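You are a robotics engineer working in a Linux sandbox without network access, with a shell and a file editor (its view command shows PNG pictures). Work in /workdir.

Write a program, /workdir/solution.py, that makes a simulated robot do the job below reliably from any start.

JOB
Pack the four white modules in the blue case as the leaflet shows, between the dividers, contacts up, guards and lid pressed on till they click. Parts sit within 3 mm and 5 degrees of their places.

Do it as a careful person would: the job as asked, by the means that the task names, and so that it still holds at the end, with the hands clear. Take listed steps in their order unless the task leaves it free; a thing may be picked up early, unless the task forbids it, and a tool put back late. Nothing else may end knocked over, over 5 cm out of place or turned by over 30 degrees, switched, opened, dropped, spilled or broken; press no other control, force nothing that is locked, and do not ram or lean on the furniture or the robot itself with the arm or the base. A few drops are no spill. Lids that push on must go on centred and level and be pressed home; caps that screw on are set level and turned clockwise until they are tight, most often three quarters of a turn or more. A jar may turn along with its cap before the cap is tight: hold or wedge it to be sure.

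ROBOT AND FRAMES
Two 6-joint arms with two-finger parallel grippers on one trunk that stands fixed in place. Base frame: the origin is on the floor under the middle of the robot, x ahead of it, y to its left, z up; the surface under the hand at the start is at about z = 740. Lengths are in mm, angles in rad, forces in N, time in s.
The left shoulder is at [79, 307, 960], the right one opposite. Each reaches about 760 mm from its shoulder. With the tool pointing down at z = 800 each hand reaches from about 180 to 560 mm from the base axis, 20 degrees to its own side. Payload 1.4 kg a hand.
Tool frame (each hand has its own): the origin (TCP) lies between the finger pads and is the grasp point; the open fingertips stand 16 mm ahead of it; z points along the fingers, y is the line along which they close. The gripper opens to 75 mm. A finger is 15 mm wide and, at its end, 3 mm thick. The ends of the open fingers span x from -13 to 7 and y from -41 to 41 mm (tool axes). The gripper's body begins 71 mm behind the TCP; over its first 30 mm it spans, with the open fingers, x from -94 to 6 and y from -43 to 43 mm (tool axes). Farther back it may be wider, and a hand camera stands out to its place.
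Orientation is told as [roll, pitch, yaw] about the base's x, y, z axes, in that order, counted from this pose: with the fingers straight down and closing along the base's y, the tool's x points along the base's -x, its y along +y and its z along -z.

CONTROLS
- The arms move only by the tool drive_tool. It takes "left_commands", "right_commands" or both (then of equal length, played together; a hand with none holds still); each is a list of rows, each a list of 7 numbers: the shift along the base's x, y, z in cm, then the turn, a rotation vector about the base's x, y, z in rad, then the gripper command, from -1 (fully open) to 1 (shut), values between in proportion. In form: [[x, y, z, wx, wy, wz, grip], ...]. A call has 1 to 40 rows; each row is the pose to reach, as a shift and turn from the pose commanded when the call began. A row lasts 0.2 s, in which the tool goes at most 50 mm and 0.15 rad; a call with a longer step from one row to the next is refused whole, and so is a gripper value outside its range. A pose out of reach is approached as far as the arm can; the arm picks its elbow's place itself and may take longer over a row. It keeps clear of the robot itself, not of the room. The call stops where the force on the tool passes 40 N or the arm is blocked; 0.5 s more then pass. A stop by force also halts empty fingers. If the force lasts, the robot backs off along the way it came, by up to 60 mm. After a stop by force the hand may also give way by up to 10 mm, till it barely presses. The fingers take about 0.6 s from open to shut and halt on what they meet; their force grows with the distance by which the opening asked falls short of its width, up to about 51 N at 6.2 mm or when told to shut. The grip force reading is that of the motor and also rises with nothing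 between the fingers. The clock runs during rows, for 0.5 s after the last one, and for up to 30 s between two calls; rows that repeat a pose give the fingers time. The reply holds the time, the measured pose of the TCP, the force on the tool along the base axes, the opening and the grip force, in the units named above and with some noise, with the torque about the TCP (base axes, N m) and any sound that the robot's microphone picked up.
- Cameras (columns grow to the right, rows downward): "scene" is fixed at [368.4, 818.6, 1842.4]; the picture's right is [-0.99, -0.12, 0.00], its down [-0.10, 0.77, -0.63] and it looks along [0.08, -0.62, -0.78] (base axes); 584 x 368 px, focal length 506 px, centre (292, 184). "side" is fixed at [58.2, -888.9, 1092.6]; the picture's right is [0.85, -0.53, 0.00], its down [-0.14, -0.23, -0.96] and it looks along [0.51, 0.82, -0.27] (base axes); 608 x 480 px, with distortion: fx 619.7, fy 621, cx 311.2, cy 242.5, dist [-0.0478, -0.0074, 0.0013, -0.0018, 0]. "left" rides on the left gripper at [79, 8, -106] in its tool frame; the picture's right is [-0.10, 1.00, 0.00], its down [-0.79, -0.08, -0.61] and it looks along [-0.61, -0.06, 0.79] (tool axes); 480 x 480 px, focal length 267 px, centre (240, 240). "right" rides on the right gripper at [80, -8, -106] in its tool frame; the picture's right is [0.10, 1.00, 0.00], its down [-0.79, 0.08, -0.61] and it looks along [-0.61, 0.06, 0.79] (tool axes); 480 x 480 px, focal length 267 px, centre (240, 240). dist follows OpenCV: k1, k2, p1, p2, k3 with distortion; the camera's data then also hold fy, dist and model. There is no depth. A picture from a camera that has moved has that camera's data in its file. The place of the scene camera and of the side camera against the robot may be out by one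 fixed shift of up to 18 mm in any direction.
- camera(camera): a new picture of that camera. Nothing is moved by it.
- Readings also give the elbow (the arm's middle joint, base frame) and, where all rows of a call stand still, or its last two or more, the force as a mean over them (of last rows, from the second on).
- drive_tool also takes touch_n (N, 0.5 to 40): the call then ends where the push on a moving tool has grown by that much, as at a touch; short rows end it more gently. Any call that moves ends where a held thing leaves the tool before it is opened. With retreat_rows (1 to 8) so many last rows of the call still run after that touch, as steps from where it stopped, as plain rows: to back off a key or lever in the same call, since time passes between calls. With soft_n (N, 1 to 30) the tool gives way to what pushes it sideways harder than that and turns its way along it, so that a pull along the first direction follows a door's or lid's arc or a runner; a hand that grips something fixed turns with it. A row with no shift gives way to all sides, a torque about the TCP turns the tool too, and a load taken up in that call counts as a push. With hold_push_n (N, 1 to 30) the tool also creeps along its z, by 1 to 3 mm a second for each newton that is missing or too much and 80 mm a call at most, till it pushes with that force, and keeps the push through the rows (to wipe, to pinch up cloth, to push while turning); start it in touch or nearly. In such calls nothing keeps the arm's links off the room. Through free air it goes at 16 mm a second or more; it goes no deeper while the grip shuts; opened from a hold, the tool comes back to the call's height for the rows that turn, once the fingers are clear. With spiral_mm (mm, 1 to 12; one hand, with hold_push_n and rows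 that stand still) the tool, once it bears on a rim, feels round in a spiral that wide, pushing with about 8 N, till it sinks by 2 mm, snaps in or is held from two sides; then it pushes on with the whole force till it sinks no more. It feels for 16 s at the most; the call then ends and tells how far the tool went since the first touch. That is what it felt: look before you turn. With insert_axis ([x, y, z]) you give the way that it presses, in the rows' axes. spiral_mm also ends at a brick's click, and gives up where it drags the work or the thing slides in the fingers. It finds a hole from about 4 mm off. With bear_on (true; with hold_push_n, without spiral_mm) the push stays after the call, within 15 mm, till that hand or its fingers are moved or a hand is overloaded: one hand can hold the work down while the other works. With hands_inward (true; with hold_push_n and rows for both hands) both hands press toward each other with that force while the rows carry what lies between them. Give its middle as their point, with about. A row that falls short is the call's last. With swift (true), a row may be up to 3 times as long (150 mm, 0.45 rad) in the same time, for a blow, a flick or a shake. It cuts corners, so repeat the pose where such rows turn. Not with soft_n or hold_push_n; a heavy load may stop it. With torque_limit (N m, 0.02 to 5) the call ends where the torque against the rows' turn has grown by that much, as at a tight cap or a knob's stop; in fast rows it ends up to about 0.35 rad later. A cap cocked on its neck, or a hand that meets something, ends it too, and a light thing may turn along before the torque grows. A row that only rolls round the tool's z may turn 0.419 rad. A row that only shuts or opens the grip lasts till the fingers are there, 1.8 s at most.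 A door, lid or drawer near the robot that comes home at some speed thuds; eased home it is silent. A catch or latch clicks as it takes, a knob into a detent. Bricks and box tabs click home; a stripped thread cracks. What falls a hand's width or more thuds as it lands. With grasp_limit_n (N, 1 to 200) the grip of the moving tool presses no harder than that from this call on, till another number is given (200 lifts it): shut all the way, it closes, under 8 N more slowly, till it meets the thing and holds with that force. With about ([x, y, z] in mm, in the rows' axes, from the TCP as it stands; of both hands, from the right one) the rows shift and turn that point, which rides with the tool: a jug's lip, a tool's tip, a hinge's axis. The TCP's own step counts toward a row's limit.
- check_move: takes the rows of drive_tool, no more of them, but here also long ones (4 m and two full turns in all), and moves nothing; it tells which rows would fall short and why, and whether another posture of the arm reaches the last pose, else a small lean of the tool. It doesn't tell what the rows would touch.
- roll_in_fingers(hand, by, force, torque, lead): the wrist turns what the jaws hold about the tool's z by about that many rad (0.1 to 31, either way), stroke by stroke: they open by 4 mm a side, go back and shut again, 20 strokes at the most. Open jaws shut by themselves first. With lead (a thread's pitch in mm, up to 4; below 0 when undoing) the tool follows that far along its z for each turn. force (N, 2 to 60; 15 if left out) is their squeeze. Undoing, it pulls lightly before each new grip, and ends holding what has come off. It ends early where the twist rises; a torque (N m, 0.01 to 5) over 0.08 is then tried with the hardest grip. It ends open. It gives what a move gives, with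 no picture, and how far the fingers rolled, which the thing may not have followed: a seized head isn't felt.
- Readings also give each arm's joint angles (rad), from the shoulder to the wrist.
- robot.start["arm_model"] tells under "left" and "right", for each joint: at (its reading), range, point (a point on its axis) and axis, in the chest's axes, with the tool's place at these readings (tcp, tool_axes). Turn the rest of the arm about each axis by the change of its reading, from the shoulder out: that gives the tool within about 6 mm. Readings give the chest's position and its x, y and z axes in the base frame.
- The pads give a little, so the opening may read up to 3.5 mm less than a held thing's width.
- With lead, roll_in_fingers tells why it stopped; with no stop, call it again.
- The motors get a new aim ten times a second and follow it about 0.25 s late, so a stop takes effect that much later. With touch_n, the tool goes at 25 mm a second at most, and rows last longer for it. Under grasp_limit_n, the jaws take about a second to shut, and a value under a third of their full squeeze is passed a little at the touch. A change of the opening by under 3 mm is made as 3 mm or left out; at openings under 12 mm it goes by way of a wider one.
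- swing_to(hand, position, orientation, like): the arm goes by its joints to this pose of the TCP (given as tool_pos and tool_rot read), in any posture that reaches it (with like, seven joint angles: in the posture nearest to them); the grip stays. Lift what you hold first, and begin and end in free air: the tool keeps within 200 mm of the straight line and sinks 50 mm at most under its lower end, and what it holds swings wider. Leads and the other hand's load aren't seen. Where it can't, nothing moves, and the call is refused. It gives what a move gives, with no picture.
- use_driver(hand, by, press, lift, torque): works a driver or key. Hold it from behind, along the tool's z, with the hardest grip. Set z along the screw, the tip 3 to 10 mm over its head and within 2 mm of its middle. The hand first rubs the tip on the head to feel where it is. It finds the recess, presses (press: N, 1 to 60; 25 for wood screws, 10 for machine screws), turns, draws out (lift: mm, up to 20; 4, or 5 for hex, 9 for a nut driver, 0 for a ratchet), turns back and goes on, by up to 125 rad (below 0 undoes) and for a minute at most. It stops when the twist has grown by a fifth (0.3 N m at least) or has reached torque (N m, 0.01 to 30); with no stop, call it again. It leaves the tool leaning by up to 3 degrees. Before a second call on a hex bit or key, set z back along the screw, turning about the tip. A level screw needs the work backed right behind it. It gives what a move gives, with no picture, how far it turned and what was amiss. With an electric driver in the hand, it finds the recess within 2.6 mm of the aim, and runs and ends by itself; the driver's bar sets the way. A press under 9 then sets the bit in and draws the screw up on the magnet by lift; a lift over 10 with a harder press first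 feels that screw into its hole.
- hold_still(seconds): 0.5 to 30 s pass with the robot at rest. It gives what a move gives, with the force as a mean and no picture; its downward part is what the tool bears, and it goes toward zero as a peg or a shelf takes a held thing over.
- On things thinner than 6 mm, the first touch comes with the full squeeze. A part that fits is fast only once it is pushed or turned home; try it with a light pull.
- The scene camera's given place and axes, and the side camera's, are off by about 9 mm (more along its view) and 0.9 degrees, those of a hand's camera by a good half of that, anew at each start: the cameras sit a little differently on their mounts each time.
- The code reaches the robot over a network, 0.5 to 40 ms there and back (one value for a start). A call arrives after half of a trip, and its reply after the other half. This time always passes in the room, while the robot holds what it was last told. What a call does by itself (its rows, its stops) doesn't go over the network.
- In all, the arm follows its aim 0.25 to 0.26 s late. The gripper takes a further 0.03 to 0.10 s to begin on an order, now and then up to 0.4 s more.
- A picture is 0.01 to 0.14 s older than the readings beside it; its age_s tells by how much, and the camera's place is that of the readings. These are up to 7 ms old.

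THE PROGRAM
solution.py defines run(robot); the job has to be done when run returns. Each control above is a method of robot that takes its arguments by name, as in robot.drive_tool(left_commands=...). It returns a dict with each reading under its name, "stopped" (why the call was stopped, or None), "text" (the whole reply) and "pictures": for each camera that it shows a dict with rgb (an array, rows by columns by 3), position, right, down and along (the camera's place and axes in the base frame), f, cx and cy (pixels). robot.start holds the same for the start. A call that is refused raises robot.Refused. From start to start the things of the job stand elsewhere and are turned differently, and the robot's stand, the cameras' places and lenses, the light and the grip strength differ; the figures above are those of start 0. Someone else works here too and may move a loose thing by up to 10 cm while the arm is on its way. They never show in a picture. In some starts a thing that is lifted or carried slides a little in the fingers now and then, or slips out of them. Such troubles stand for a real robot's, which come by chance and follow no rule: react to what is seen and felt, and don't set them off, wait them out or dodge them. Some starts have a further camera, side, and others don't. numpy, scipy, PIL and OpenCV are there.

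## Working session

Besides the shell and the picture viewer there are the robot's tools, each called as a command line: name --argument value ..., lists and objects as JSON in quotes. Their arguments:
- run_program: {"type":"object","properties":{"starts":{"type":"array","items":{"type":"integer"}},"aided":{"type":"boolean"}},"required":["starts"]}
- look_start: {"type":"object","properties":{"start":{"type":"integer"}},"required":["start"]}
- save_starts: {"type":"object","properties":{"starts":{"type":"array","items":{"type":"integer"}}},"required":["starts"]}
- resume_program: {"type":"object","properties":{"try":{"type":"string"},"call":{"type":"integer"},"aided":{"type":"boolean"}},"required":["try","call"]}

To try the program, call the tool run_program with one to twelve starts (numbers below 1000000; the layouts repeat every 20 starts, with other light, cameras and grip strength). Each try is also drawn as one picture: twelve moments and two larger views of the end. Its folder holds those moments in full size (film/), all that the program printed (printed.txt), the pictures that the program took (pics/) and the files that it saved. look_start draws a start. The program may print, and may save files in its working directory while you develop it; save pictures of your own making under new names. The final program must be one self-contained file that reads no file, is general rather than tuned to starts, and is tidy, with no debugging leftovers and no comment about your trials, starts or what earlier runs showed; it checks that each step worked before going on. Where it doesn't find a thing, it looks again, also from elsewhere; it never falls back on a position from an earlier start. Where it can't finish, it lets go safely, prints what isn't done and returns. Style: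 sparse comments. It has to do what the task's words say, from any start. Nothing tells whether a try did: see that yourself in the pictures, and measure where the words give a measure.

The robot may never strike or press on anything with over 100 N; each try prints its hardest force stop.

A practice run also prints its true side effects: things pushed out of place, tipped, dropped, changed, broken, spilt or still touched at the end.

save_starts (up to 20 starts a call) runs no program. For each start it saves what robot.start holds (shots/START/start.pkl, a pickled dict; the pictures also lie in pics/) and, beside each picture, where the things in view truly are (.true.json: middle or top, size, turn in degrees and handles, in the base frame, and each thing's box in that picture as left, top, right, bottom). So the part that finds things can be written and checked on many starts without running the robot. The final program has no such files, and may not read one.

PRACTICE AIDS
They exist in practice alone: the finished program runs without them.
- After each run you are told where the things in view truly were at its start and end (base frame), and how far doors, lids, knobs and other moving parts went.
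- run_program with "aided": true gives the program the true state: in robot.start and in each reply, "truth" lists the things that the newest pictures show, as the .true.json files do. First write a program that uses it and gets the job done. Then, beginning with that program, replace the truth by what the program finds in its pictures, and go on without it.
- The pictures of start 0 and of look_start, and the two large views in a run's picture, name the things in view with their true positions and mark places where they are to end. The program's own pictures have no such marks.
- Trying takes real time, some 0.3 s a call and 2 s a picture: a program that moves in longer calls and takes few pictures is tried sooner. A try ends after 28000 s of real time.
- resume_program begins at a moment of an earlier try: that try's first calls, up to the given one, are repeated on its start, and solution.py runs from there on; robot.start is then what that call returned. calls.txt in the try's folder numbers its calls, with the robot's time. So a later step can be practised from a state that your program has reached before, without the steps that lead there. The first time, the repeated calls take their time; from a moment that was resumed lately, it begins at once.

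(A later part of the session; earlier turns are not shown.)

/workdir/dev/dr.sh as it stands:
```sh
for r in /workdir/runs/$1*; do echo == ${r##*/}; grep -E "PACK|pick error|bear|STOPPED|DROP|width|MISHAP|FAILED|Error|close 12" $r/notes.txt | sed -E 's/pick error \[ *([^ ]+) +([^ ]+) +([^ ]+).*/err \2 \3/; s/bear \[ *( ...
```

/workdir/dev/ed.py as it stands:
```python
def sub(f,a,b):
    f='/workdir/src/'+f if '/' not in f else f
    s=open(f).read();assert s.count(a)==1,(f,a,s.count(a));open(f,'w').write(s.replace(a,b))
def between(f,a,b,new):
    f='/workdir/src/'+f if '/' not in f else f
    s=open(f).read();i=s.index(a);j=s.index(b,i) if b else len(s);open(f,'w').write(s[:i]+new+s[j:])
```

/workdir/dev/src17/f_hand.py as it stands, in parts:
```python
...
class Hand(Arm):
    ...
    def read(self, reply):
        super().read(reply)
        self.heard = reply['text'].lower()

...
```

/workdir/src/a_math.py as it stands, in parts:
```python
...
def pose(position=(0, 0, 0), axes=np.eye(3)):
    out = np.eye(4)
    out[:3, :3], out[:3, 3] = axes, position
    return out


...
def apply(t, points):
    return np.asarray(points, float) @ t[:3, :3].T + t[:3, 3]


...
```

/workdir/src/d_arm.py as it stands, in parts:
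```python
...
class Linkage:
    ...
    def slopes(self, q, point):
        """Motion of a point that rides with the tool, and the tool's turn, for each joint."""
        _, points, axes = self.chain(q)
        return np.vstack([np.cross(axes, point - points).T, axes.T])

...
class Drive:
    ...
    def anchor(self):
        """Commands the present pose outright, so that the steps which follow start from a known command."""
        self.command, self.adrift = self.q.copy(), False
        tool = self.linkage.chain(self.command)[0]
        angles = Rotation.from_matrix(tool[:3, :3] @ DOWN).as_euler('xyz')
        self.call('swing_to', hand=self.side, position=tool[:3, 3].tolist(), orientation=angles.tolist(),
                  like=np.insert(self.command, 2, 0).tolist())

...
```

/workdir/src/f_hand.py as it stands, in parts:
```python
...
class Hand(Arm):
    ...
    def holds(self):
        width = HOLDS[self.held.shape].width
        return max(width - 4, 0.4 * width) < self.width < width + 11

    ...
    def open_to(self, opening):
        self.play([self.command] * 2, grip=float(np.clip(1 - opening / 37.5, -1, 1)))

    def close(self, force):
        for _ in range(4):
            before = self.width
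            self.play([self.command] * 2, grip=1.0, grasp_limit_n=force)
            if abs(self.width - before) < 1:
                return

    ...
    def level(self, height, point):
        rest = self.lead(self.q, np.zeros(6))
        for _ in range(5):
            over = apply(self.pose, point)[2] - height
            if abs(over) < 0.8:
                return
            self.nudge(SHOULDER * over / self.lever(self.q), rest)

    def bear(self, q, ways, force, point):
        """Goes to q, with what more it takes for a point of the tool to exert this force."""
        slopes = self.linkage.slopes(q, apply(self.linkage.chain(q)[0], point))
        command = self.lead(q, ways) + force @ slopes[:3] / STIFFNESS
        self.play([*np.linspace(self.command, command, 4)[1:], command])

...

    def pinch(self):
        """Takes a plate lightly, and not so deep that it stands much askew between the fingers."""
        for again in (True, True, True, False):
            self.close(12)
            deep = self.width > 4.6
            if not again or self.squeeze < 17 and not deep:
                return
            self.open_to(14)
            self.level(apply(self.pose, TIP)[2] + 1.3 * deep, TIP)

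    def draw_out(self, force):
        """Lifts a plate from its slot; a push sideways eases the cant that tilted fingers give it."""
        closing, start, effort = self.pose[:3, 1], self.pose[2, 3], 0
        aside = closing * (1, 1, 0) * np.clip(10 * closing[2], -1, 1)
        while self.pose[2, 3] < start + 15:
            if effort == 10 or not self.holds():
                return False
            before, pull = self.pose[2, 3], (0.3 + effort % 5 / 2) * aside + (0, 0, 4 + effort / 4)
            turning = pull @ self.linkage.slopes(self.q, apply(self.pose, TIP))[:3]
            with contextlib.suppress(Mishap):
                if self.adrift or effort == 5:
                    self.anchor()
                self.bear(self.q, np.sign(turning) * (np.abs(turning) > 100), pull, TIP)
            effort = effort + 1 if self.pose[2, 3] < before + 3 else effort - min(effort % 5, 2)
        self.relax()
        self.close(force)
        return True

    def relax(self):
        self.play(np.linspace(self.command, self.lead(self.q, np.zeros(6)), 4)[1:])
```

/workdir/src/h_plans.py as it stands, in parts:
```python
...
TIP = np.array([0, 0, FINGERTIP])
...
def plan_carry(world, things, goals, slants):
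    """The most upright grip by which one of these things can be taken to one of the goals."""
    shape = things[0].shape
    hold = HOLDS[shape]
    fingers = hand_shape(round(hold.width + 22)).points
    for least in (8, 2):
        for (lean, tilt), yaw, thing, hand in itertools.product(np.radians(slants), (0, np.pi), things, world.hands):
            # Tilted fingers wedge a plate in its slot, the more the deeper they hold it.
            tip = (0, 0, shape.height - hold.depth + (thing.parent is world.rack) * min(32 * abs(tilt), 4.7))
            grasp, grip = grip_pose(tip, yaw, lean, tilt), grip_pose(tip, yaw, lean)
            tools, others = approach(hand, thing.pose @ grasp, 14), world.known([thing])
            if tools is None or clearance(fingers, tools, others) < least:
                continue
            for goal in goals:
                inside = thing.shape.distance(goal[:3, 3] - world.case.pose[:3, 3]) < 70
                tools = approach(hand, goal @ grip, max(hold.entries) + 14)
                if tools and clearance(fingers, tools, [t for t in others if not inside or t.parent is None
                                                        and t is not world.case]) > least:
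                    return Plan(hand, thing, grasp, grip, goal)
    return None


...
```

```bash
cd /workdir && ls runs | tail -12; sh dev/dr.sh 025; cat dev/x3.py; cat dev/jl.py; cat dev/n.sh dev/s.sh
```

```text
024_start85
024_start96
024_start98
024_start99
025_start100
025_start105
025_start112
025_start114
025_start125
025_start96
025_start98
025_start99
== 025_start100

PACK left [632.8 177.5 748.2] -12;MISHAP the left arm cannot reach its aim;
PACK left [637.8 170.2 748.2] -14;err 0.2 0.5;close 12 3.6 13.1;(0.2,4.) 0.8 7.0 w 3.5 12.7;(0.2,4.) 11.8 18.9 w 2.7 9.5;DROP True [ 0.2  0.5   2.4  0.0 -0.0  0.  ];
PACK left [593.3 169.8 748.1] -4;err -0.5 1.2;close 12 2.7 11.5;(0.1,4.) 2.9 10.5 w 2.9 11.8;(0.1,4.) 1.2 7.9 w 2.9 12.2;DROP True [-0.5  0.4 -1.2 -0.0  0.    0.  ];
== 025_start105

PACK left [645.8 127.9 748.1] -18;err -0.4 -0.4;close 12 3.7 13.4;(0.2,4.) 1.0 8.5 w 3.7 13.4;(0.2,4.) 14.2 19.5 w 2.8 8.0;DROP True [ 1.6 -0.0  3.4  0.0 -0.0 -0.  ];
PACK left [598.9 128.4 748.1] -8;err 0.0 0.7;close 12 2.8 14.8;(0.3,4.) 0.1 5.7 w 2.8 15.3;(0.3,4.) 11.1 18.6 w 2.8 14.4;DROP True [-0.5 -0.3  1.7 -0.0  0.0 -0.  ];
== 025_start112

PACK left [651.2 184.9 748.4] -16;MISHAP the left arm cannot reach its aim;
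PACK left [652.8 183.1 748.5] -18;err 1.1 1.7;close 12 4.7 13.2;close 12 4.9 12.4;close 12 4.7 12.9;close 12 3.8 12.1;(0.2,4.) 0.9 4.5 w 3.8 13.2;(0.2,4.) 1.7 5.4 w 3.6 12.0;(0.2,4.) 3.0 5.3 w 3.6 11.8;DROP True [-0.0 -0.1  3.0 -0.0 -0.    0.  ];
PACK left [607.0 182.4 748.7] -8;err 0.2 0.1;close 12 2.9 13.5;(0.3,4.) 0.7 3.6 w 2.7 13.2;(0.3,4.) -0.0 3.2 w 2.7 12.8;(0.3,4.) 0.2 4.9 w 2.7 13.5;(0.3,4.) 7.8 12.0 w 2.7 13.8;DROP True [ 0.0 -0.0  0.3   0.    0.   -0.  ];
== 025_start114

PACK left [642.9 169.1 748.4] -16;err -0.9 -3.5;close 12 3.6 21.5;close 12 3.7 10.5;(0.2,4.) 2.1 9.9 w 4.1 11.2;STOPPED the held thing left the tool;width 0.0;MISHAP the long divider did not come with the fingers;
PACK left [639.3 172.6 748.5 ] -14;err 1.1 -0.2;close 12 0.0 11.9;width 0.0;MISHAP the long divider did not come with the fingers;
PACK left [639.5 171.5 748.5] -14;err -1.1 0.4;close 12 0.0 46.6;close 12 0.0 11.7;width 0.0;MISHAP the long divider did not come with the fingers;
PACK left [639.5 171.6 748.5] -14;err 0.2 -0.3;close 12 0.3 0.1;width 0.3;MISHAP the long divider did not come with the fingers;
PACK left [639.5  171.6 748.5] -14;err -0.4 0.2;close 12 0.0 46.2;close 12 0.0 34.1;close 12 0.0 11.4;width 0.0;MISHAP the long divider did not come with the fingers;
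PACK left [639.4 171.5 748.5] -14;err -0.3 -0.5;close 12 0.0 11.4;width 0.0;MISHAP the long divider did not come with the fingers;
PACK left [639.3 171.5 748.5] -14;err 3.4 4.1;close 12 0.0 0.1;width 0.0;MISHAP the long divider did not come with the fingers;
PACK left [639.3  171.6  748.5] -14;err 0.9 0.1;close 12 0.0 0.0;width 0.0;MISHAP the long divider did not come with the fingers;
PACK left [639.2  171.6 748.5] -14;err 0.4 -0.2;close 12 0.2 0.1;width 0.2;MISHAP the long divider did not come with the fingers;
PACK left [639.1 171.6 748.5] -14;err 0.0 0.8;close 12 0.0 7.1;width 0.0;MISHAP the long divider did not come with the fingers;FAILED the long divider did not come with the fingers;
PACK left [592.7 172.2 748.3] -6;err 0.4 -0.1;close 12 2.6 16.1;(0.2,4.) 8.8 20.0 w 2.6 15.5;DROP True [ 0.3  -0.2  -1.8 -0.    0.   -0.  ];
== 025_start125

PACK left [645.3 124.2  748.3] -18;err 0.3 -0.6;close 12 3.6 19.6;close 12 4.1 8.3;(0.2,4.) 1.7 4.8 w 4.1 8.9;(0.2,4.) 3.8 8.8 w 4.2 9.4;(0.2,4.) 13.0 18.7 w 2.5 14.0;DROP True [ 1.5 -0.2  2.7  -0.0 -0.0  0.0];
PACK left [596.4 128.1 748.3] -8;err -0.3 0.8;close 12 2.8 15.4;(0.3,4.) -0.1 5.0 w 2.7 15.3;(0.3,4.) -0.6 3.3 w 2.7 15.5;(0.3,4.) 0.1 6.3 w 2.7 15.1;(0.3,4.) 10.1 14.7 w 2.7 14.8;DROP True [ 0.5  -0.2  -0.5  0.   -0.    0.0];
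== 025_start96

PACK left [638.2 174.1  748.1] -14;MISHAP the left arm cannot reach its aim;
PACK left [644.3 166.4  748.1] -16;err 0.3 0.3;close 12 4.7 8.9;close 12 4.3 12.1;(0.2,4.) -0.2 3.3 w 4.3 11.3;(0.2,4.) 1.0 7.6 w 4.3 11.1;(0.2,4.) -0.1 4.4 w 4.3 11.6;DROP True [-0.4  0.0 -0.0 -0.   -0.0  0.  ];
PACK left [599.5 165.8 748.0] -6;err 1.2 0.1;close 12 2.8 12.7;(0.2,4.) 0.6 0.9 w 2.8 12.9;(0.7,4.2) 0.5 5.7 w 2.8 13.1;(0.2,4.) -0.5 4.1 w 2.8 12.8;(0.2,4.) 7.4 13.5 w 2.8 12.1;DROP True [ 1.2  0.0 -1.8  0.0 -0.0 -0.  ];
== 025_start98

PACK left [645.4 169.5 748.3] -16;err 0.3 0.6;close 12 4.3 17.6;close 12 4.3 12.1;(0.2,4.) 1.0 1.7 w 4.3 12.8;(0.7,4.2) 0.3 5.0 w 4.7 13.1;(0.2,4.) 0.0 4.1 w 4.3 12.1;(0.2,4.) 0.2 6.5 w 4.3 11.9;DROP True [ 0.1  0.4   0.2   0.   -0.0 -0.0];
PACK left [600.9  168.7 748.1] -8;err -0.2 -0.8;close 12 3.1 10.1;(0.3,4.) 0.8 1.1 w 3.1 9.8;(0.7,4.2) -0.2 2.3 w 2.7 9.4;(1.2,4.5) 0.1 5.1 w 2.7 9.5;(0.3,4.) -0.2 6.2 w 2.7 9.3;(0.3,4.) 12.5 13.2 w 2.7 8.1;DROP True [-0.3   0.0 -0.3 -0.   -0.0 -0.  ];
== 025_start99

PACK left [652.3 169.2 748.6] -18;err -0.4 -0.1;close 12 3.5 19.9;close 12 3.3 12.9;(0.2,4.) 5.1 13.6 w 3.5 14.1;(0.2,4.) 13.5 24.5 w 2.6 9.9;DROP True [ 1.5  0.3  4.1  0.0 -0.0 -0.  ];
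PACK left [610.2 167.6 748.7] -8;err 0.6 1.2;close 12 3.3 7.9;(0.3,4.) -0.2 13.8 w 2.9 12.8;(0.3,4.) 9.9 20.2 w 2.6 11.7;DROP True [ 0.9  0.2 -0.9  0.0 -0.0 -0.  ];
_bear=Hand.bear
def bear(s,q,w,f,p):
    z=s.pose[:3,3];_bear(s,q,w,f,p);note('bear',f[[0,2]],s.pose[:3,3]-z,s.width,s.reply[s.side+'_finger_force'])
Hand.bear=bear
_close=Hand.close
def close(s,f):
    _close(s,f);note('close',f,s.width,s.squeeze)
Hand.close=close
def work(s):
    s.calibrate();s.survey()
    def one(t,sl,y):
        h=s.left
        if not h.held:
            plan=plan_carry(s,[t],[flat_pose(370,0,np.pi/2,745)@h for h in HALVES],sl)
            note('PACK',plan.hand.side,plan.thing.pose[:3,3],round(np.degrees(np.arcsin(plan.grasp[2,1]))))
            s.pick(plan);h=plan.hand;s.g=plan.grip
        h.go(tool_pose((y,470,850),np.pi/2*np.sign(yaw_of(h.pose@pose(0,DOWN)))));t.loosen(SLID);v=s.look([h],[t]);note('DROP',v[t],untwist(t.local@s.g))
        h.sink(TABLE+5,t.local[:3,3]);h.held=None;s.things.remove(t);h.open_to(60);h.rise(60)
    c,n,f=s.things[3:6]
    for a in((f,TILTING,420),(n,TILTING,360)):
        try: s.attempt(one,*a)
        except Mishap as e: note('FAILED',e)
Job.work=work
# jl.py RUN a b : joint log from the raw record (no replay)
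exec(open('/workdir/dev/lib.py').read());exec(open('/workdir/dev/old.py').read())
st,L=load(sys.argv[1]);a,b=int(sys.argv[2]),int(sys.argv[3])
class R: start=st
F=Filter();H={s:Arm(R,s,F) for s in('left','right')};f=lambda v:' '.join('%4.0f'%x for x in v)
for c,(n,k,e) in enumerate(L[:b],1):
    if n=='camera': continue
    else:
        h=H[k.get('hand') or list(k)[0].split('_')[0]];q=h.q;t=h.pose;w=str(len(list(k.values())[0]))
        for x in H.values(): x.read(e)
    if c>=a: print(c,h.side[0],w.ljust(3),'dq',f((h.q-q)*1e3),'| d',h.pose[:3,3]-t[:3,3],*(['F',np.array(e[h.side+'_force']).round(),h.width] if n!='camera' else []))
print('q',h.q.round(2))
# n.sh RUN from to : notes
awk -v a=${2:-0} -v b=${3:-99999} '$1+0>=a && $1+0<=b && $1+0>0' /workdir/runs/$1/notes.txt | grep -v '~~' | sed 's/  */ /g;s/\[ /[/g;s/\(\.[0-9]\)[0-9]/\1/g' | cut -c1-130
# s.sh RUNPREFIX : troubles only
for d in /workdir/runs/$1_*; do r=$(basename $d); echo "== $r $(grep -c . $d/calls.txt) calls, $(grep -c 'heard: snap' $d/notes.txt) snaps, in F/T $(grep -c ' in False' $d/notes.txt)/$(grep -c ' in True' $d/notes.txt)"; bash /workdir/dev/n.sh $r | grep -E "MISHAP|STOPPED|TEXT|DROPPED|seated (False|None)|width" | grep -v "heard: snap" | cut -c1-${2:-120} | awk '{k=$0; sub(/^[0-9]+ /,"",k); if(k!=p) print; p=k}' | head -${3:-12}; done
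```

```bash
cd /workdir && cat src/c_vision.py
```

```text
# Mean and spread of each colour as log(R/G), log(B/G) and log brightness against the bench.
PALETTE = np.array([
    [-0.66, -0.30, -0.1, 0.22, 0.13, 0.6], [-0.75, 0.62, -0.5, 0.35, 0.22, 0.7], [1.55, 0.0, -0.2, 0.5, 0.25, 0.6],
    [0.12, -1.3, 0.3, 0.15, 0.5, 0.5], [-0.02, -0.04, 0.6, 0.12, 0.12, 0.4], [-0.03, 0.0, 0.1, 0.13, 0.13, 0.45],
    [0.0, 0.0, -0.9, 0.15, 0.15, 0.5], [0.22, -0.65, -0.2, 0.17, 0.35, 0.6], [0.0, 0.0, -0.7, 0.15, 0.15, 0.5]])


def chroma(rgb):
    log = np.log(np.maximum(rgb, 0) + 8.0)
    return np.stack([log[..., 0] - log[..., 1], log[..., 2] - log[..., 1], np.log(np.maximum(rgb.mean(-1), 0) + 8.0)], -1)


class View:
    """One picture, with its lens and its colour balance, taken from the given pose."""

    def __init__(self, picture, camera):
        self.rgb, self.camera = picture['rgb'].astype(np.float32), camera
        self.f, self.middle = picture['f'], np.array([picture['cx'], picture['cy']]) - 0.5
        c = chroma(self.rgb[::4, ::4]).reshape(-1, 3)
        bench = c[(c[:, 0] < -0.3) & (c[:, 1] < -0.1) & (c[:, 1] > -0.7)]
        self.cast = np.array([0, 0, 4.6])
        if len(bench) > 50:
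            self.cast = np.r_[np.median(bench[:, :2], 0) - PALETTE[GREEN, :2], np.percentile(bench[:, 2], 70)]

    def project(self, points):
        return self.middle + self.f * points[..., :2] / np.maximum(points[..., 2:], 1.0)

    def rays(self, pixels):
        return np.concatenate([(pixels - self.middle) / self.f, np.ones_like(pixels[..., :1])], -1)

    def ground(self, pixels, z=TABLE):
        rays = self.rays(pixels) @ self.camera[:3, :3].T
        return self.camera[:3, 3] + rays * (z - self.camera[2, 3]) / np.minimum(rays[..., 2:], -0.05)

    def sample(self, pixels):
        p = pixels.astype(np.float32)
        return cv2.remap(self.rgb, p[..., 0], p[..., 1], cv2.INTER_CUBIC, borderMode=cv2.BORDER_REPLICATE)

    def inside(self, pixels, margin=4):
        return ((pixels > margin) & (pixels < np.array(self.rgb.shape[1::-1]) - 1 - margin)).all(-1)

    def likeness(self, rgb, colour):
        spec = PALETTE[colour]
        z = (chroma(rgb) - self.cast - spec[..., :3]) / spec[..., 3:]
        return 1 / (1 + ((z * z).sum(-1) / 6) ** 3)

    def cover(self, scene):
        """Pixels that the shapes of a scene take up."""
        mask = np.zeros(self.rgb.shape[:2], np.uint8)
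        for shape, t in scene:
            for corners, _ in shape.solids:
                points = apply(t, corners)
                if points[:, 2].min() > 5:
                    cv2.fillConvexPoly(mask, cv2.convexHull(self.project(points).round().astype(np.int32)), 1)
        return cv2.dilate(mask, np.ones((5, 5), np.uint8)) > 0


def trace(scene, rays):
    """Nearest surface along camera rays; scene holds (shape, pose in the camera's frame)."""
    depth, colour, normal = np.full(len(rays), np.inf), np.full(len(rays), GREEN), np.zeros((len(rays), 3))
    for shape, t in scene:
        d, c, n = shape.cast(-t[:3, :3].T @ t[:3, 3], rays @ t[:3, :3])
        hit = d < depth
        depth[hit], colour[hit], normal[hit] = d[hit], c[hit], n[hit] @ t[:3, :3].T
    return depth, colour, normal


class Edges:
    """The edge points of one shape that a view should show, and what lies on either side of them."""

    def __init__(self, view, shape, t, others):
        points, tangents = apply(t, shape.points), shape.tangents @ t[:3, :3].T
        pixels = view.project(points)
        along = view.project(points + tangents) - pixels
        stretch = norm(along, axis=1) + 1e-9
        keep = np.flatnonzero(view.inside(pixels) & (points[:, 2] > 20) & (stretch > 0.2 * view.f / points[:, 2]))
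        scene = [(shape, t), *others]
        keep = keep[trace(scene, view.rays(pixels[keep]))[0] > points[keep, 2] - 0.3]
        along = along[keep] / stretch[keep, None]
        across = along[:, ::-1] * (1, -1)
        _, colours, normals = trace(scene, view.rays(np.vstack([pixels[keep] + s * across for s in (-2.5, -0.3, 0.3, 2.5)])))
        (far_a, a, b, far_b), (fn_a, n_a, n_b, fn_b) = colours.reshape(4, -1), normals.reshape(4, -1, 3)
        up = view.camera[2, :3]
        shade = (n_b - n_a) @ up
        crease = (a == b) & (np.abs(shade) > 0.6) & (np.abs((fn_a - n_a) @ up) < 0.1) & (np.abs((fn_b - n_b) @ up) < 0.1)
        good = ((a != b) | crease) & (a == far_a) & (b == far_b)
        good &= ~np.isin(a, (HAND, BROWN)) & ~np.isin(b, (HAND, BROWN))
        good &= np.isin(np.arange(len(keep)), np.unique(pixels[keep] // 1.5, axis=0, return_index=True)[1])
        self.view, self.points = view, shape.points[keep[good]]
        self.along, self.across, self.sides = along[good], across[good], (a[good], b[good])
        self.shade = np.where(crease, np.sign(shade), 0)[good]

    def measure(self, t, reach):
        """Finds each edge within reach pixels of where the pose puts it, and tells which are not in deep shade."""
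        view = self.view
        pixels = view.project(apply(t, self.points))
        if not len(pixels):
            return pixels, np.zeros(0), np.zeros(0, bool)
        steps = np.arange(-reach - 3, reach + 3.1, 0.5)
        line = pixels[:, None] + steps[:, None] * self.across[:, None]
        rgb = sum(view.sample(line + s * self.along[:, None]) for s in (-1, 0, 1)) / 3
        before, after = (rgb[:, 1:-11] + rgb[:, 2:-10]) / 2, (rgb[:, 10:-2] + rgb[:, 11:-1]) / 2
        slope = norm(rgb[:, 2:] - rgb[:, :-2], axis=2)
        left, peak, right = slope[:, 4:-6], slope[:, 5:-5], slope[:, 6:-4]
        step = after - before
        score = view.likeness(before, self.sides[0][:, None]) * view.likeness(after, self.sides[1][:, None])
        score *= np.clip(norm(step, axis=2) / np.where(self.shade, 25, 40)[:, None] - 0.3, 0, 1)
        score *= (peak >= left) & (peak > right) & (step.sum(2) * self.shade[:, None] >= 0)
        place = steps[6:-6] + 0.25 * (right - left) / np.maximum(2 * peak - left - right, 1e-6)
        best = (score * np.sqrt(peak) * np.exp(-0.5 * (steps[6:-6] / reach) ** 2)).argmax(1)
        rows = np.arange(len(best))
        weight = score[rows, best] * np.where(self.shade, 0.4, 1.0)
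        lit = np.log(rgb.mean(2).max(1) + 8) > view.cast[2] - 0.45
        return pixels + np.clip(place[rows, best], -99, 99)[:, None] * self.across, weight * (weight > 0.08), lit

    def residuals(self, t, found):
        """Offsets from the found edges, and their slopes for a twist in the shape's frame."""
        points = apply(t, self.points)
        offset = ((self.view.project(points) - found) * self.across).sum(1)
        z = np.maximum(points[:, 2:], 1.0)
        g = np.c_[self.across, -(self.across * points[:, :2] / z).sum(1)] * self.view.f / z @ t[:3, :3]
        return offset, np.c_[g, np.cross(self.points, g)]


class Fit:
    """Pose of a shape in the camera's frame, and what its edges tell about that pose."""

    def __init__(self, shape, guess):
        self.shape, self.pose = shape, guess

    def search(self, view, others, reach):
        self.edges = Edges(view, self.shape, self.pose, others)
        self.found, self.weight, self.lit = self.edges.measure(self.pose, reach)

    def weigh(self, scale):
        offset, slopes = self.edges.residuals(self.pose, self.found)
        w = self.weight / (1 + (offset / scale) ** 2) ** 2 / max(scale, 0.8) ** 2
        self.information, self.pull = slopes.T * w @ slopes, -slopes.T @ (w * offset)
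        hit, outline = (self.weight > 0) & (np.abs(offset) < 1.0), self.edges.shade == 0
        self.hits, self.expected = (hit & outline).sum(), ((hit | self.lit) & outline).sum()


def share(fits):
    return sum(fit.hits for fit in fits) / max(sum(fit.expected for fit in fits), 1)


def fit_together(view, items, doubt, others):
    """Fits (shape, guess) pairs from coarse to fine; doubt is their joint covariance (mm, rad; each shape's axes)."""
    fits, prior, reaches = [Fit(*item) for item in items], np.linalg.inv(doubt), []
    for fit, variance in zip(fits, np.diag(doubt).reshape(-1, 6)):
        spread = np.sqrt(variance[:3].max() + variance[3:].max() * fit.shape.radius ** 2 / 2)
        reaches.append(np.clip(2 * spread * view.f / max(apply(fit.pose, fit.shape.centre)[2], 80), 4, 28))
    stages = np.geomspace(reaches, 2, int(np.log2(max(reaches))) + 1).round()
    for stage in [*stages, stages[-1]]:
        for fit, reach in zip(fits, stage):
            fit.search(view, others + [(other.shape, other.pose) for other in fits if other is not fit], reach)
        for scales in np.geomspace(stage, stage / 4, 5):
            for fit, scale in zip(fits, scales):
                fit.weigh(scale)
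            moved = np.concatenate([untwist(inv(guess) @ fit.pose) for fit, (_, guess) in zip(fits, items)])
            steps = np.linalg.solve(block_diag(*(fit.information for fit in fits)) + prior,
                                    np.concatenate([fit.pull for fit in fits]) - prior @ moved)
            for fit, step in zip(fits, steps.reshape(-1, 6)):
                fit.pose = fit.pose @ twist(step)
    for fit in fits:
        fit.weigh(0.5)
    return fits


class Finder:
    """Finds a shape by its colours among the pixels that nothing known accounts for."""

    def __init__(self, view, shape, rests, known):
        self.view, self.shape, self.rests = view, shape, rests
        self.main, self.period = (YELLOW, 2 * np.pi) if shape.name == RACK.name else (shape.colours[0], np.pi)
        self.maps = {c: (view.likeness(view.rgb, c) - 0.5) * ~view.cover(known) for c in {*shape.colours, GREEN}}
        spots = view.ground(np.moveaxis(np.indices(view.rgb.shape[:2])[::-1], 0, -1).astype(float), TABLE + 25)
        self.open = (self.maps[self.main] > 0.1) & (np.abs(spots[..., :2] - (480, -170)) < (340, 680)).all(-1)

    def match(self, t, window):
        """Slides the shape, as it would look at this pose, over a window (left, top, right, bottom)."""
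        view, local = self.view, inv(self.view.camera) @ t
        outline = view.project(apply(local, self.shape.box))
        step = int(np.clip(np.ptp(outline, axis=0).max() // 55, 1, 12))
        low, high = (np.floor(f(outline, axis=0) / step).astype(int) + pad for f, pad in ((np.min, -4), (np.max, 5)))
        if (high - low).max() > 150:
            return -1.0, t
        grid = np.stack(np.meshgrid(*map(np.arange, low, high)), -1) * float(step)
        colour = trace([(self.shape, local)], view.rays(grid.reshape(-1, 2)))[1].reshape(grid.shape[:2])
        body = colour != GREEN
        band = (cv2.dilate(body.astype(np.uint8), np.ones((7, 7), np.uint8)) > 0) & ~body
        middle = view.project(apply(local, self.shape.centre))
        first, last = (np.round((np.array(w) - middle) / step).astype(int) for w in (window[:2], window[2:]))
        area = np.stack(np.meshgrid(*map(np.arange, low + first, high + last)), -1).astype(np.float32) * step
        parts = [(c, colour == c, np.sqrt((colour == c).sum() / body.sum())) for c in np.unique(colour[body])]
        parts = [(c, part, weight / sum(p[2] for p in parts)) for c, part, weight in parts]
        score = sum(weight * cv2.matchTemplate(cv2.remap(self.maps[c].astype(np.float32), area, None, cv2.INTER_NEAREST),
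                                               (part / part.sum()).astype(np.float32), cv2.TM_CCORR)
                    for c, part, weight in parts + [(self.main, band, -0.5), (GREEN, band, 0.3)])
        _, best, _, place = cv2.minMaxLoc(score)
        centre = apply(t, self.shape.centre)
        return best, pose(view.ground(middle + (first + place) * step, centre[2]) - centre) @ t

    def around(self, t, pixels):
        middle = self.view.project(apply(inv(self.view.camera) @ t, self.shape.centre))
        return *(middle - pixels), *(middle + pixels)

    def guesses(self):
        """Yields likely poses, the largest patches of colour first."""
        view, period = self.view, self.period
        for _ in range(8):
            patches = cv2.morphologyEx(self.open.astype(np.uint8), cv2.MORPH_OPEN, np.ones((3, 3), np.uint8))
            count, labels, stats, middles = cv2.connectedComponentsWithStats(patches)
            if count < 2 or stats[1:, 4].max() < 80:
                return
            k = 1 + stats[1:, 4].argmax()
            window = *(stats[k, :2] - 12), *(stats[k, :2] + stats[k, 2:4] + 12)
            matches = []
            for rest in self.rests:
                x, y, _ = view.ground(middles[k], TABLE + apply(rest, self.shape.centre)[2])
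                matches += [self.match(flat_pose(x, y, yaw) @ rest, window) for yaw in np.arange(0, period, np.pi / 14)]
            matches = sorted(matches, key=lambda m: -m[0])[:3]
            for turns in ((-0.15, 0, 0.15), (-0.06, 0, 0.06)):
                trials = [pose(t[:3, 3], turn((0, 0, yaw)) @ t[:3, :3]) for _, t in matches for yaw in turns]
                matches = [max((self.match(t, self.around(t, 12)) for t in trials), key=lambda m: m[0])]
            score, t = matches[0]
            taken = view.cover([(self.shape, inv(view.camera) @ t)])
            self.open &= ~taken if score > 0.42 and (taken & (labels == k)).sum() > 50 else labels != k
            if score > 0.42:
                yield t
                for colour_map in self.maps.values():
                    colour_map[taken] = 0


class TipFit:
    """Pose of the tool in its camera's frame, from the open fingertips as all the views show them."""

    def __init__(self, views, guess, opening):
        view, self.pose, self.found = views[0], guess, False
        tips, found = np.array([(6.3, way * (opening / 2 + 1.2), FINGERTIP) for way in (-1, 1)]), []
        for tip in tips:
            plane = tip + np.stack(np.meshgrid(0, np.arange(-22, 22, 0.25), np.arange(-36, 25, 0.25)), -1)[:, 0]
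            pixels = view.project(apply(guess, plane))
            patches = [v.sample(pixels) for v in views]
            dark = np.all([v.likeness(rgb, HAND) > 0.3 for v, rgb in zip(views, patches)], axis=0)
            if not dark[:, 0].any():
                return
            for rgb in patches:
                dark &= rgb.mean(2) < 1.45 * np.percentile(rgb.mean(2)[:, :20][dark[:, :20]], 75) + 10
            labels = cv2.connectedComponents(dark.astype(np.uint8))[1]
            across, along = np.nonzero(labels == 1 + np.bincount(labels[:, 0], minlength=2)[1:].argmax())
            found.append(pixels[round(across[along > along.max() - 8].mean()), along.max()])
        prior, step = np.diag(np.repeat([10, 0.01], 3) ** -2.0), np.zeros(6)
        for _ in range(5):
            self.pose = self.pose @ twist(step)
            pixels = [view.project(apply(self.pose @ twist(v), tips)).ravel() for v in np.eye(7, 6) * 1e-3]
            slopes, miss = (np.array(pixels[:6]) - pixels[6]).T / 1e-3, np.ravel(found) - pixels[6]
            self.information, self.pull = slopes.T @ slopes, slopes.T @ miss
            step = np.linalg.solve(self.information + prior, self.pull - prior @ untwist(inv(guess) @ self.pose))
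        self.found = norm(miss) < 3 and norm(self.pose[:3, 3] - guess[:3, 3]) < 18
```

```bash
cd /workdir && sh dev/n.sh 025_start114 | head -20; sh dev/n.sh 025_start99 | head; sh dev/n.sh 025_start105 | head
```

```text
22 PACK left [642.9 169.1 748.4] -16
35 pick error [0.9 -0.9 -3.5 0.0 0. 0. ]
38 close 12 3.6 21.5
41 close 12 3.7 10.5
42 bear [0.2 4. ] [2.1 -3.2 9.9] 4.1 11.2
43 STOPPED stopped in row 4 (left hand): the held thing left the tool; the commanded pose is now the measured one
45 close 60 0.0 46.0
45 width 0.0
48 MISHAP the long divider did not come with the fingers
52 PACK left [639.3 172.6 748.5 ] -14
61 pick error [0.3 1.1 -0.2 0. -0. -0. ]
64 close 12 0.0 11.9
64 width 0.0
67 MISHAP the long divider did not come with the fingers
69 PACK left [639.5 171.5 748.5] -14
80 pick error [-0.3 -1.1 0.4 0.0 0. 0. ]
83 close 12 0.0 46.6
86 close 12 0.0 11.7
86 width 0.0
89 MISHAP the long divider did not come with the fingers
16 miss 16 r mo32/48 0.7
22 PACK left [652.3 169.2 748.6] -18
35 pick error [-0.0 -0.4 -0.1 0.0 0. -0. ]
38 close 12 3.5 19.9
41 close 12 3.3 12.9
42 bear [0.2 4. ] [5.1 -3.8 13.6] 3.5 14.1
43 bear [0.2 4. ] [13.5 -4.7 24.5] 2.6 9.9
45 close 60 2.0 51.7
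47 DROP True [1.5 0.3 4.1 0.0 -0.0 -0. ]
57 PACK left [610.2 167.6 748.7] -8
20 PACK left [645.8 127.9 748.1] -18
27 pick error [-0.5 -0.4 -0.4 0. -0. -0. ]
30 close 12 3.7 13.4
31 bear [0.2 4. ] [1.0 -2.6 8.5] 3.7 13.4
32 bear [0.2 4. ] [14.2 -5.8 19.5] 2.8 8.0
34 close 60 2.0 54.9
36 DROP True [1.6 -0.0 3.4 0.0 -0.0 -0. ]
46 PACK left [598.9 128.4 748.1] -8
54 pick error [0.1 0.0 0.7 0. -0.0 -0. ]
57 close 12 2.8 14.8
```

```bash
cd /workdir && python3 dev/jl.py 025_start114 22 43; python3 dev/jl.py 025_start99 26 45
```

```text
23 l 24  dq -304 1218 -1127  -56 -148 1226 | d [ 299.     4.3 -182.2] F [ 1. -0.  2.] 27.0
25 l 7   dq    2  -49  189  -97    2    0 | d [-13.5   1.8 -26.5] F [ 9. -2. -0.] 27.0
27 l 6   dq    2    3   51  -72    5    0 | d [  3.8   0.  -12.5] F [-0. -1.  1.] 27.0
28 l 3   dq   -0    0    7   -5   -4   -0 | d [-0.9  0.1 -2.2] F [-5.  0.  1.] 27.0
29 l 3   dq   -0    0    0   -0    0   -0 | d [-0.1  0.  -0.2] F [-2.  0.  1.] 27.0
30 l 3   dq    1   10    0    0    2    0 | d [-1.6 -0.1 -5.5] F [-4.  1. -0.] 27.0
31 l 3   dq    1    2   -0    0   -2   -0 | d [-0.5 -0.4 -1.4] F [ 1.  0. -0.] 27.0
32 l 3   dq   -1   -0    1   -0    0    0 | d [-0.1  0.  -0.2] F [ 5. -1.  0.] 27.0
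33 l 3   dq    0    0    4   -0    2    0 | d [-1.   0.1 -1.3] F [-1. -0. -1.] 27.0
34 l 3   dq   -1  -13   -2    0   -2   -0 | d [ 2.1 -0.3  7.3] F [-0.  0. -1.] 27.0
35 l 3   dq    0    2   -3    1   -0    0 | d [ 0.7 -0.1  0.6] F [-0. -0. -1.] 27.0
36 l 3   dq    0   -0   12   -6   -0    0 | d [-1.6  0.2 -3.2] F [ 1. -0. -0.] 27.0
37 l 2   dq   -0   -1   -2    8   -0    0 | d [-1.2  0.2 -0.1] F [-2.  1.  0.] 3.6
38 l 2   dq    0    0    0    0    0    0 | d [0. 0. 0.] F [-1.  1. -1.] 3.6
39 l 2   dq    1   -0    0   -0    0   -0 | d [0. 0. 0.] F [-1. -1. -1.] 13.4
40 l 2   dq   -0    0    0    0   -0    0 | d [-0.  0. -0.] F [ 0. -0.  0.] 3.9
41 l 2   dq    0    0    0    0    0    0 | d [0. 0. 0.] F [0. 0. 0.] 3.7
42 l 4   dq   -1  -16   -2   -0  -17   -2 | d [ 2.2 -3.1 10. ] F [ 0.  0. -3.] 4.1
43 l 4   dq   -0  -23  -26  -35  -21    0 | d [15.8 -5.6 25.3] F [ 0. -0. -2.] 0.0
q [0.1 1.1 0.7 0.9 1.5 1.6]
27 l 6   dq   -0  -56  168  -94   -7    1 | d [ -8.6  -0.  -15.5] F [-5. -0. -1.] 26.8
28 l 3   dq    0   -4    2  -19   -0   -0 | d [ 4.3 -0.5  3. ] F [-1.  0. -0.] 26.8
29 l 3   dq   -0   -0   -0   -0   -2    0 | d [-0.  -0.3  0.2] F [-1.  0. -1.] 26.8
30 l 3   dq   -1   -4    7  -12   -2   -0 | d [ 1.5 -0.4  0.9] F [ 0. -0.  1.] 26.8
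31 l 3   dq   -0    2   -4    1    0   -0 | d [ 0.5 -0.1  0.3] F [0. 0. 1.] 26.8
32 l 3   dq    1   -1    2   -0    2    0 | d [-0.1  0.  -0.2] F [ 0. -1.  1.] 26.8
33 l 3   dq   -1    2   -5    6   -1    0 | d [-0.3  0.   0.2] F [-0.  0. -0.] 26.8
34 l 3   dq    0   24   -3    1    2   -0 | d [ -3.2   0.4 -12.9] F [-4.  1.  1.] 26.8
35 l 3   dq    0    6   -5    4   -0    0 | d [-0.7  0.1 -2.1] F [-5.  1.  1.] 26.8
36 l 3   dq   -0    0   -4    0    0   -0 | d [ 0.7 -0.1  0.9] F [-1.  0. -0.] 26.8
37 l 2   dq    0    1   -8   23   -3   -1 | d [-3.4  0.2  0.6] F [-3.  0.  2.] 3.5
38 l 2   dq    0   -0   -0    1   -0   -0 | d [-0.2  0.  -0.1] F [-3.  1.  3.] 3.5
39 l 2   dq   -0   -2    3   -7    0   -0 | d [ 0.9 -0.1  0.2] F [-1. -0. -0.] 14.5
40 l 2   dq    1   -1   -1   11   -0    0 | d [-1.9  0.2  0.2] F [-1.  0.  1.] 3.3
41 l 2   dq    0    0    0    0    0    0 | d [0. 0. 0.] F [0. 0. 2.] 3.3
42 l 4   dq    0    5  -52   24  -18   -0 | d [ 5.7 -3.6 13.5] F [ 0.  0. -2.] 3.5
43 l 4   dq   -1  -33   -3  -45  -15   -0 | d [14.  -4.  23.7] F [ 2. -0. -1.] 2.6
44 l 3   dq   -1   -1    6    0    1   -0 | d [-0.9  0.1 -1.1] F [-1.  0. -0.] 2.6
45 l 2   dq    0   -5    8   -7   -0    0 | d [ 0.4 -0.1  0.8] F [-1.  0. -0.] 2.0
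q [0.1 1.2 0.6 1.  1.5 1.7]
```

```bash
cd /workdir && cat dev/ed.py dev/dr.sh && cat > /tmp/e.py <<'EOF'
exec(open('/workdir/dev/ed.py').read())
between('f_hand.py','    def pinch(self):','    def relax(self):','''    def pinch(self):
        """Takes a plate lightly, and not so deep that it stands much askew between the fingers."""
        for again in (True, True, True, False):
            self.close(12)
            deep = self.width > 5.1
            if not again or self.squeeze < 17 and not deep:
                return
            self.open_to(14)
            self.level(apply(self.pose, TIP)[2] + 1.3 * deep, TIP)

    def tug(self, force):
        """Pulls with this force at the fingertips, and tells how far they rose."""
        before, turning = self.pose[2, 3], force @ self.linkage.slopes(self.q, apply(self.pose, TIP))[:3]
        with contextlib.suppress(Mishap):
            if self.adrift:
                self.anchor()
            self.bear(self.q, np.sign(turning) * (np.abs(turning) > 100), force, TIP)
        return self.pose[2, 3] - before

    def draw_out(self, force):
        """Eases a plate up its slot, where tilted fingers cant it, and takes it firmly for the last stretch."""
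        closing, start, effort = self.pose[:3, 1], self.pose[2, 3], 0
        aside = closing * (1, 1, 0) * np.clip(10 * closing[2], -1, 1)
        for height in (12, 16, 19, 22):
            while self.pose[2, 3] < start + height:
                if effort == 12 or not self.holds():
                    return False
                self.adrift |= effort == 6
                rose = self.tug(effort % 6 * 0.45 * aside + (0, 0, 3.25 + effort / 4))
                effort = effort + 1 if rose < 3 else effort - min(effort % 6, 2)
            self.relax()
            self.close(force)
            if self.pose[2, 3] > start + 24 or self.tug(np.array([0, 0, 4.0])) > 8 and self.pose[2, 3] > start + 24:
                return True
            self.relax()
            self.close(12)
        return False

''')
sub('h_plans.py','min(32 * abs(tilt), 4.7)','min(22 * abs(tilt), 3.2)')
EOF
python3 /tmp/e.py && grep -n "def relax" -B3 -A3 src/f_hand.py
```

```text
def sub(f,a,b):
    f='/workdir/src/'+f if '/' not in f else f
    s=open(f).read();assert s.count(a)==1,(f,a,s.count(a));open(f,'w').write(s.replace(a,b))
def between(f,a,b,new):
    f='/workdir/src/'+f if '/' not in f else f
    s=open(f).read();i=s.index(a);j=s.index(b,i) if b else len(s);open(f,'w').write(s[:i]+new+s[j:])
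for r in /workdir/runs/$1*; do echo == ${r##*/}; grep -E "PACK|pick error|bear|STOPPED|DROP|width|MISHAP|FAILED|Error|close 12" $r/notes.txt | sed -E 's/pick error \[ *([^ ]+) +([^ ]+) +([^ ]+).*/err \2 \3/; s/bear \[ *([^ ]+) +([^ ]+) *\] \[ *([^ ]+) +[^ ]+ +([^ ]+) *\]/(\1,\2) \3 \4 w/; s/^[0-9]+ //; s/(\.[0-9])[0-9]/\1/g; s/stopped in row . \(left hand\): //; s/; the comm.*//' | tr '\n' ';' | sed 's/PACK/\nPACK/g'; echo; done
212-            self.close(12)
213-        return False
214-
215:    def relax(self):
216-        self.play(np.linspace(self.command, self.lead(self.q, np.zeros(6)), 4)[1:])
```

```bash
cd /workdir && cat > /tmp/e.py <<'EOF'
exec(open('/workdir/dev/ed.py').read())
between('f_hand.py','    def tug(self, force):','    def relax(self):','''    def tug(self, force):
        """Pulls with this force at the fingertips, and tells how far they rose."""
        before, turning = self.pose[2, 3], force @ self.linkage.slopes(self.q, apply(self.pose, TIP))[:3]
        try:
            self.bear(self.q, np.sign(turning) * (np.abs(turning) > 100), force, TIP)
        except Mishap:
            with contextlib.suppress(Mishap):
                self.anchor()
        return self.pose[2, 3] - before

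    def draw_out(self, force):
        """Eases a plate up its slot, where tilted fingers cant it, and takes it firmly for the last stretch."""
        closing, start, effort = self.pose[:3, 1], self.pose[2, 3], 0
        aside = closing * (1, 1, 0) * np.clip(10 * closing[2], -1, 1)
        for height in (12, 16, 19, 22):
            while self.pose[2, 3] < start + height:
                if effort == 12 or not self.holds():
                    return False
                rose = self.tug(effort % 6 * 0.45 * aside + (0, 0, 3.25 + effort / 4))
                effort = effort + 1 if rose < 3 else effort - min(effort % 6, 2)
            self.relax()
            self.close(force)
            while self.pose[2, 3] < start + 22:
                if self.tug(np.array([0, 0, 4.0])) < 3:
                    break
            else:
                return True
            self.relax()
            self.close(12)
        return False

''')
EOF
python3 /tmp/e.py && python3 dev/build.py x3.py,rec.py && python3 -c "import ast;ast.parse(open('solution.py').read())"
```

```text
(no output)
```

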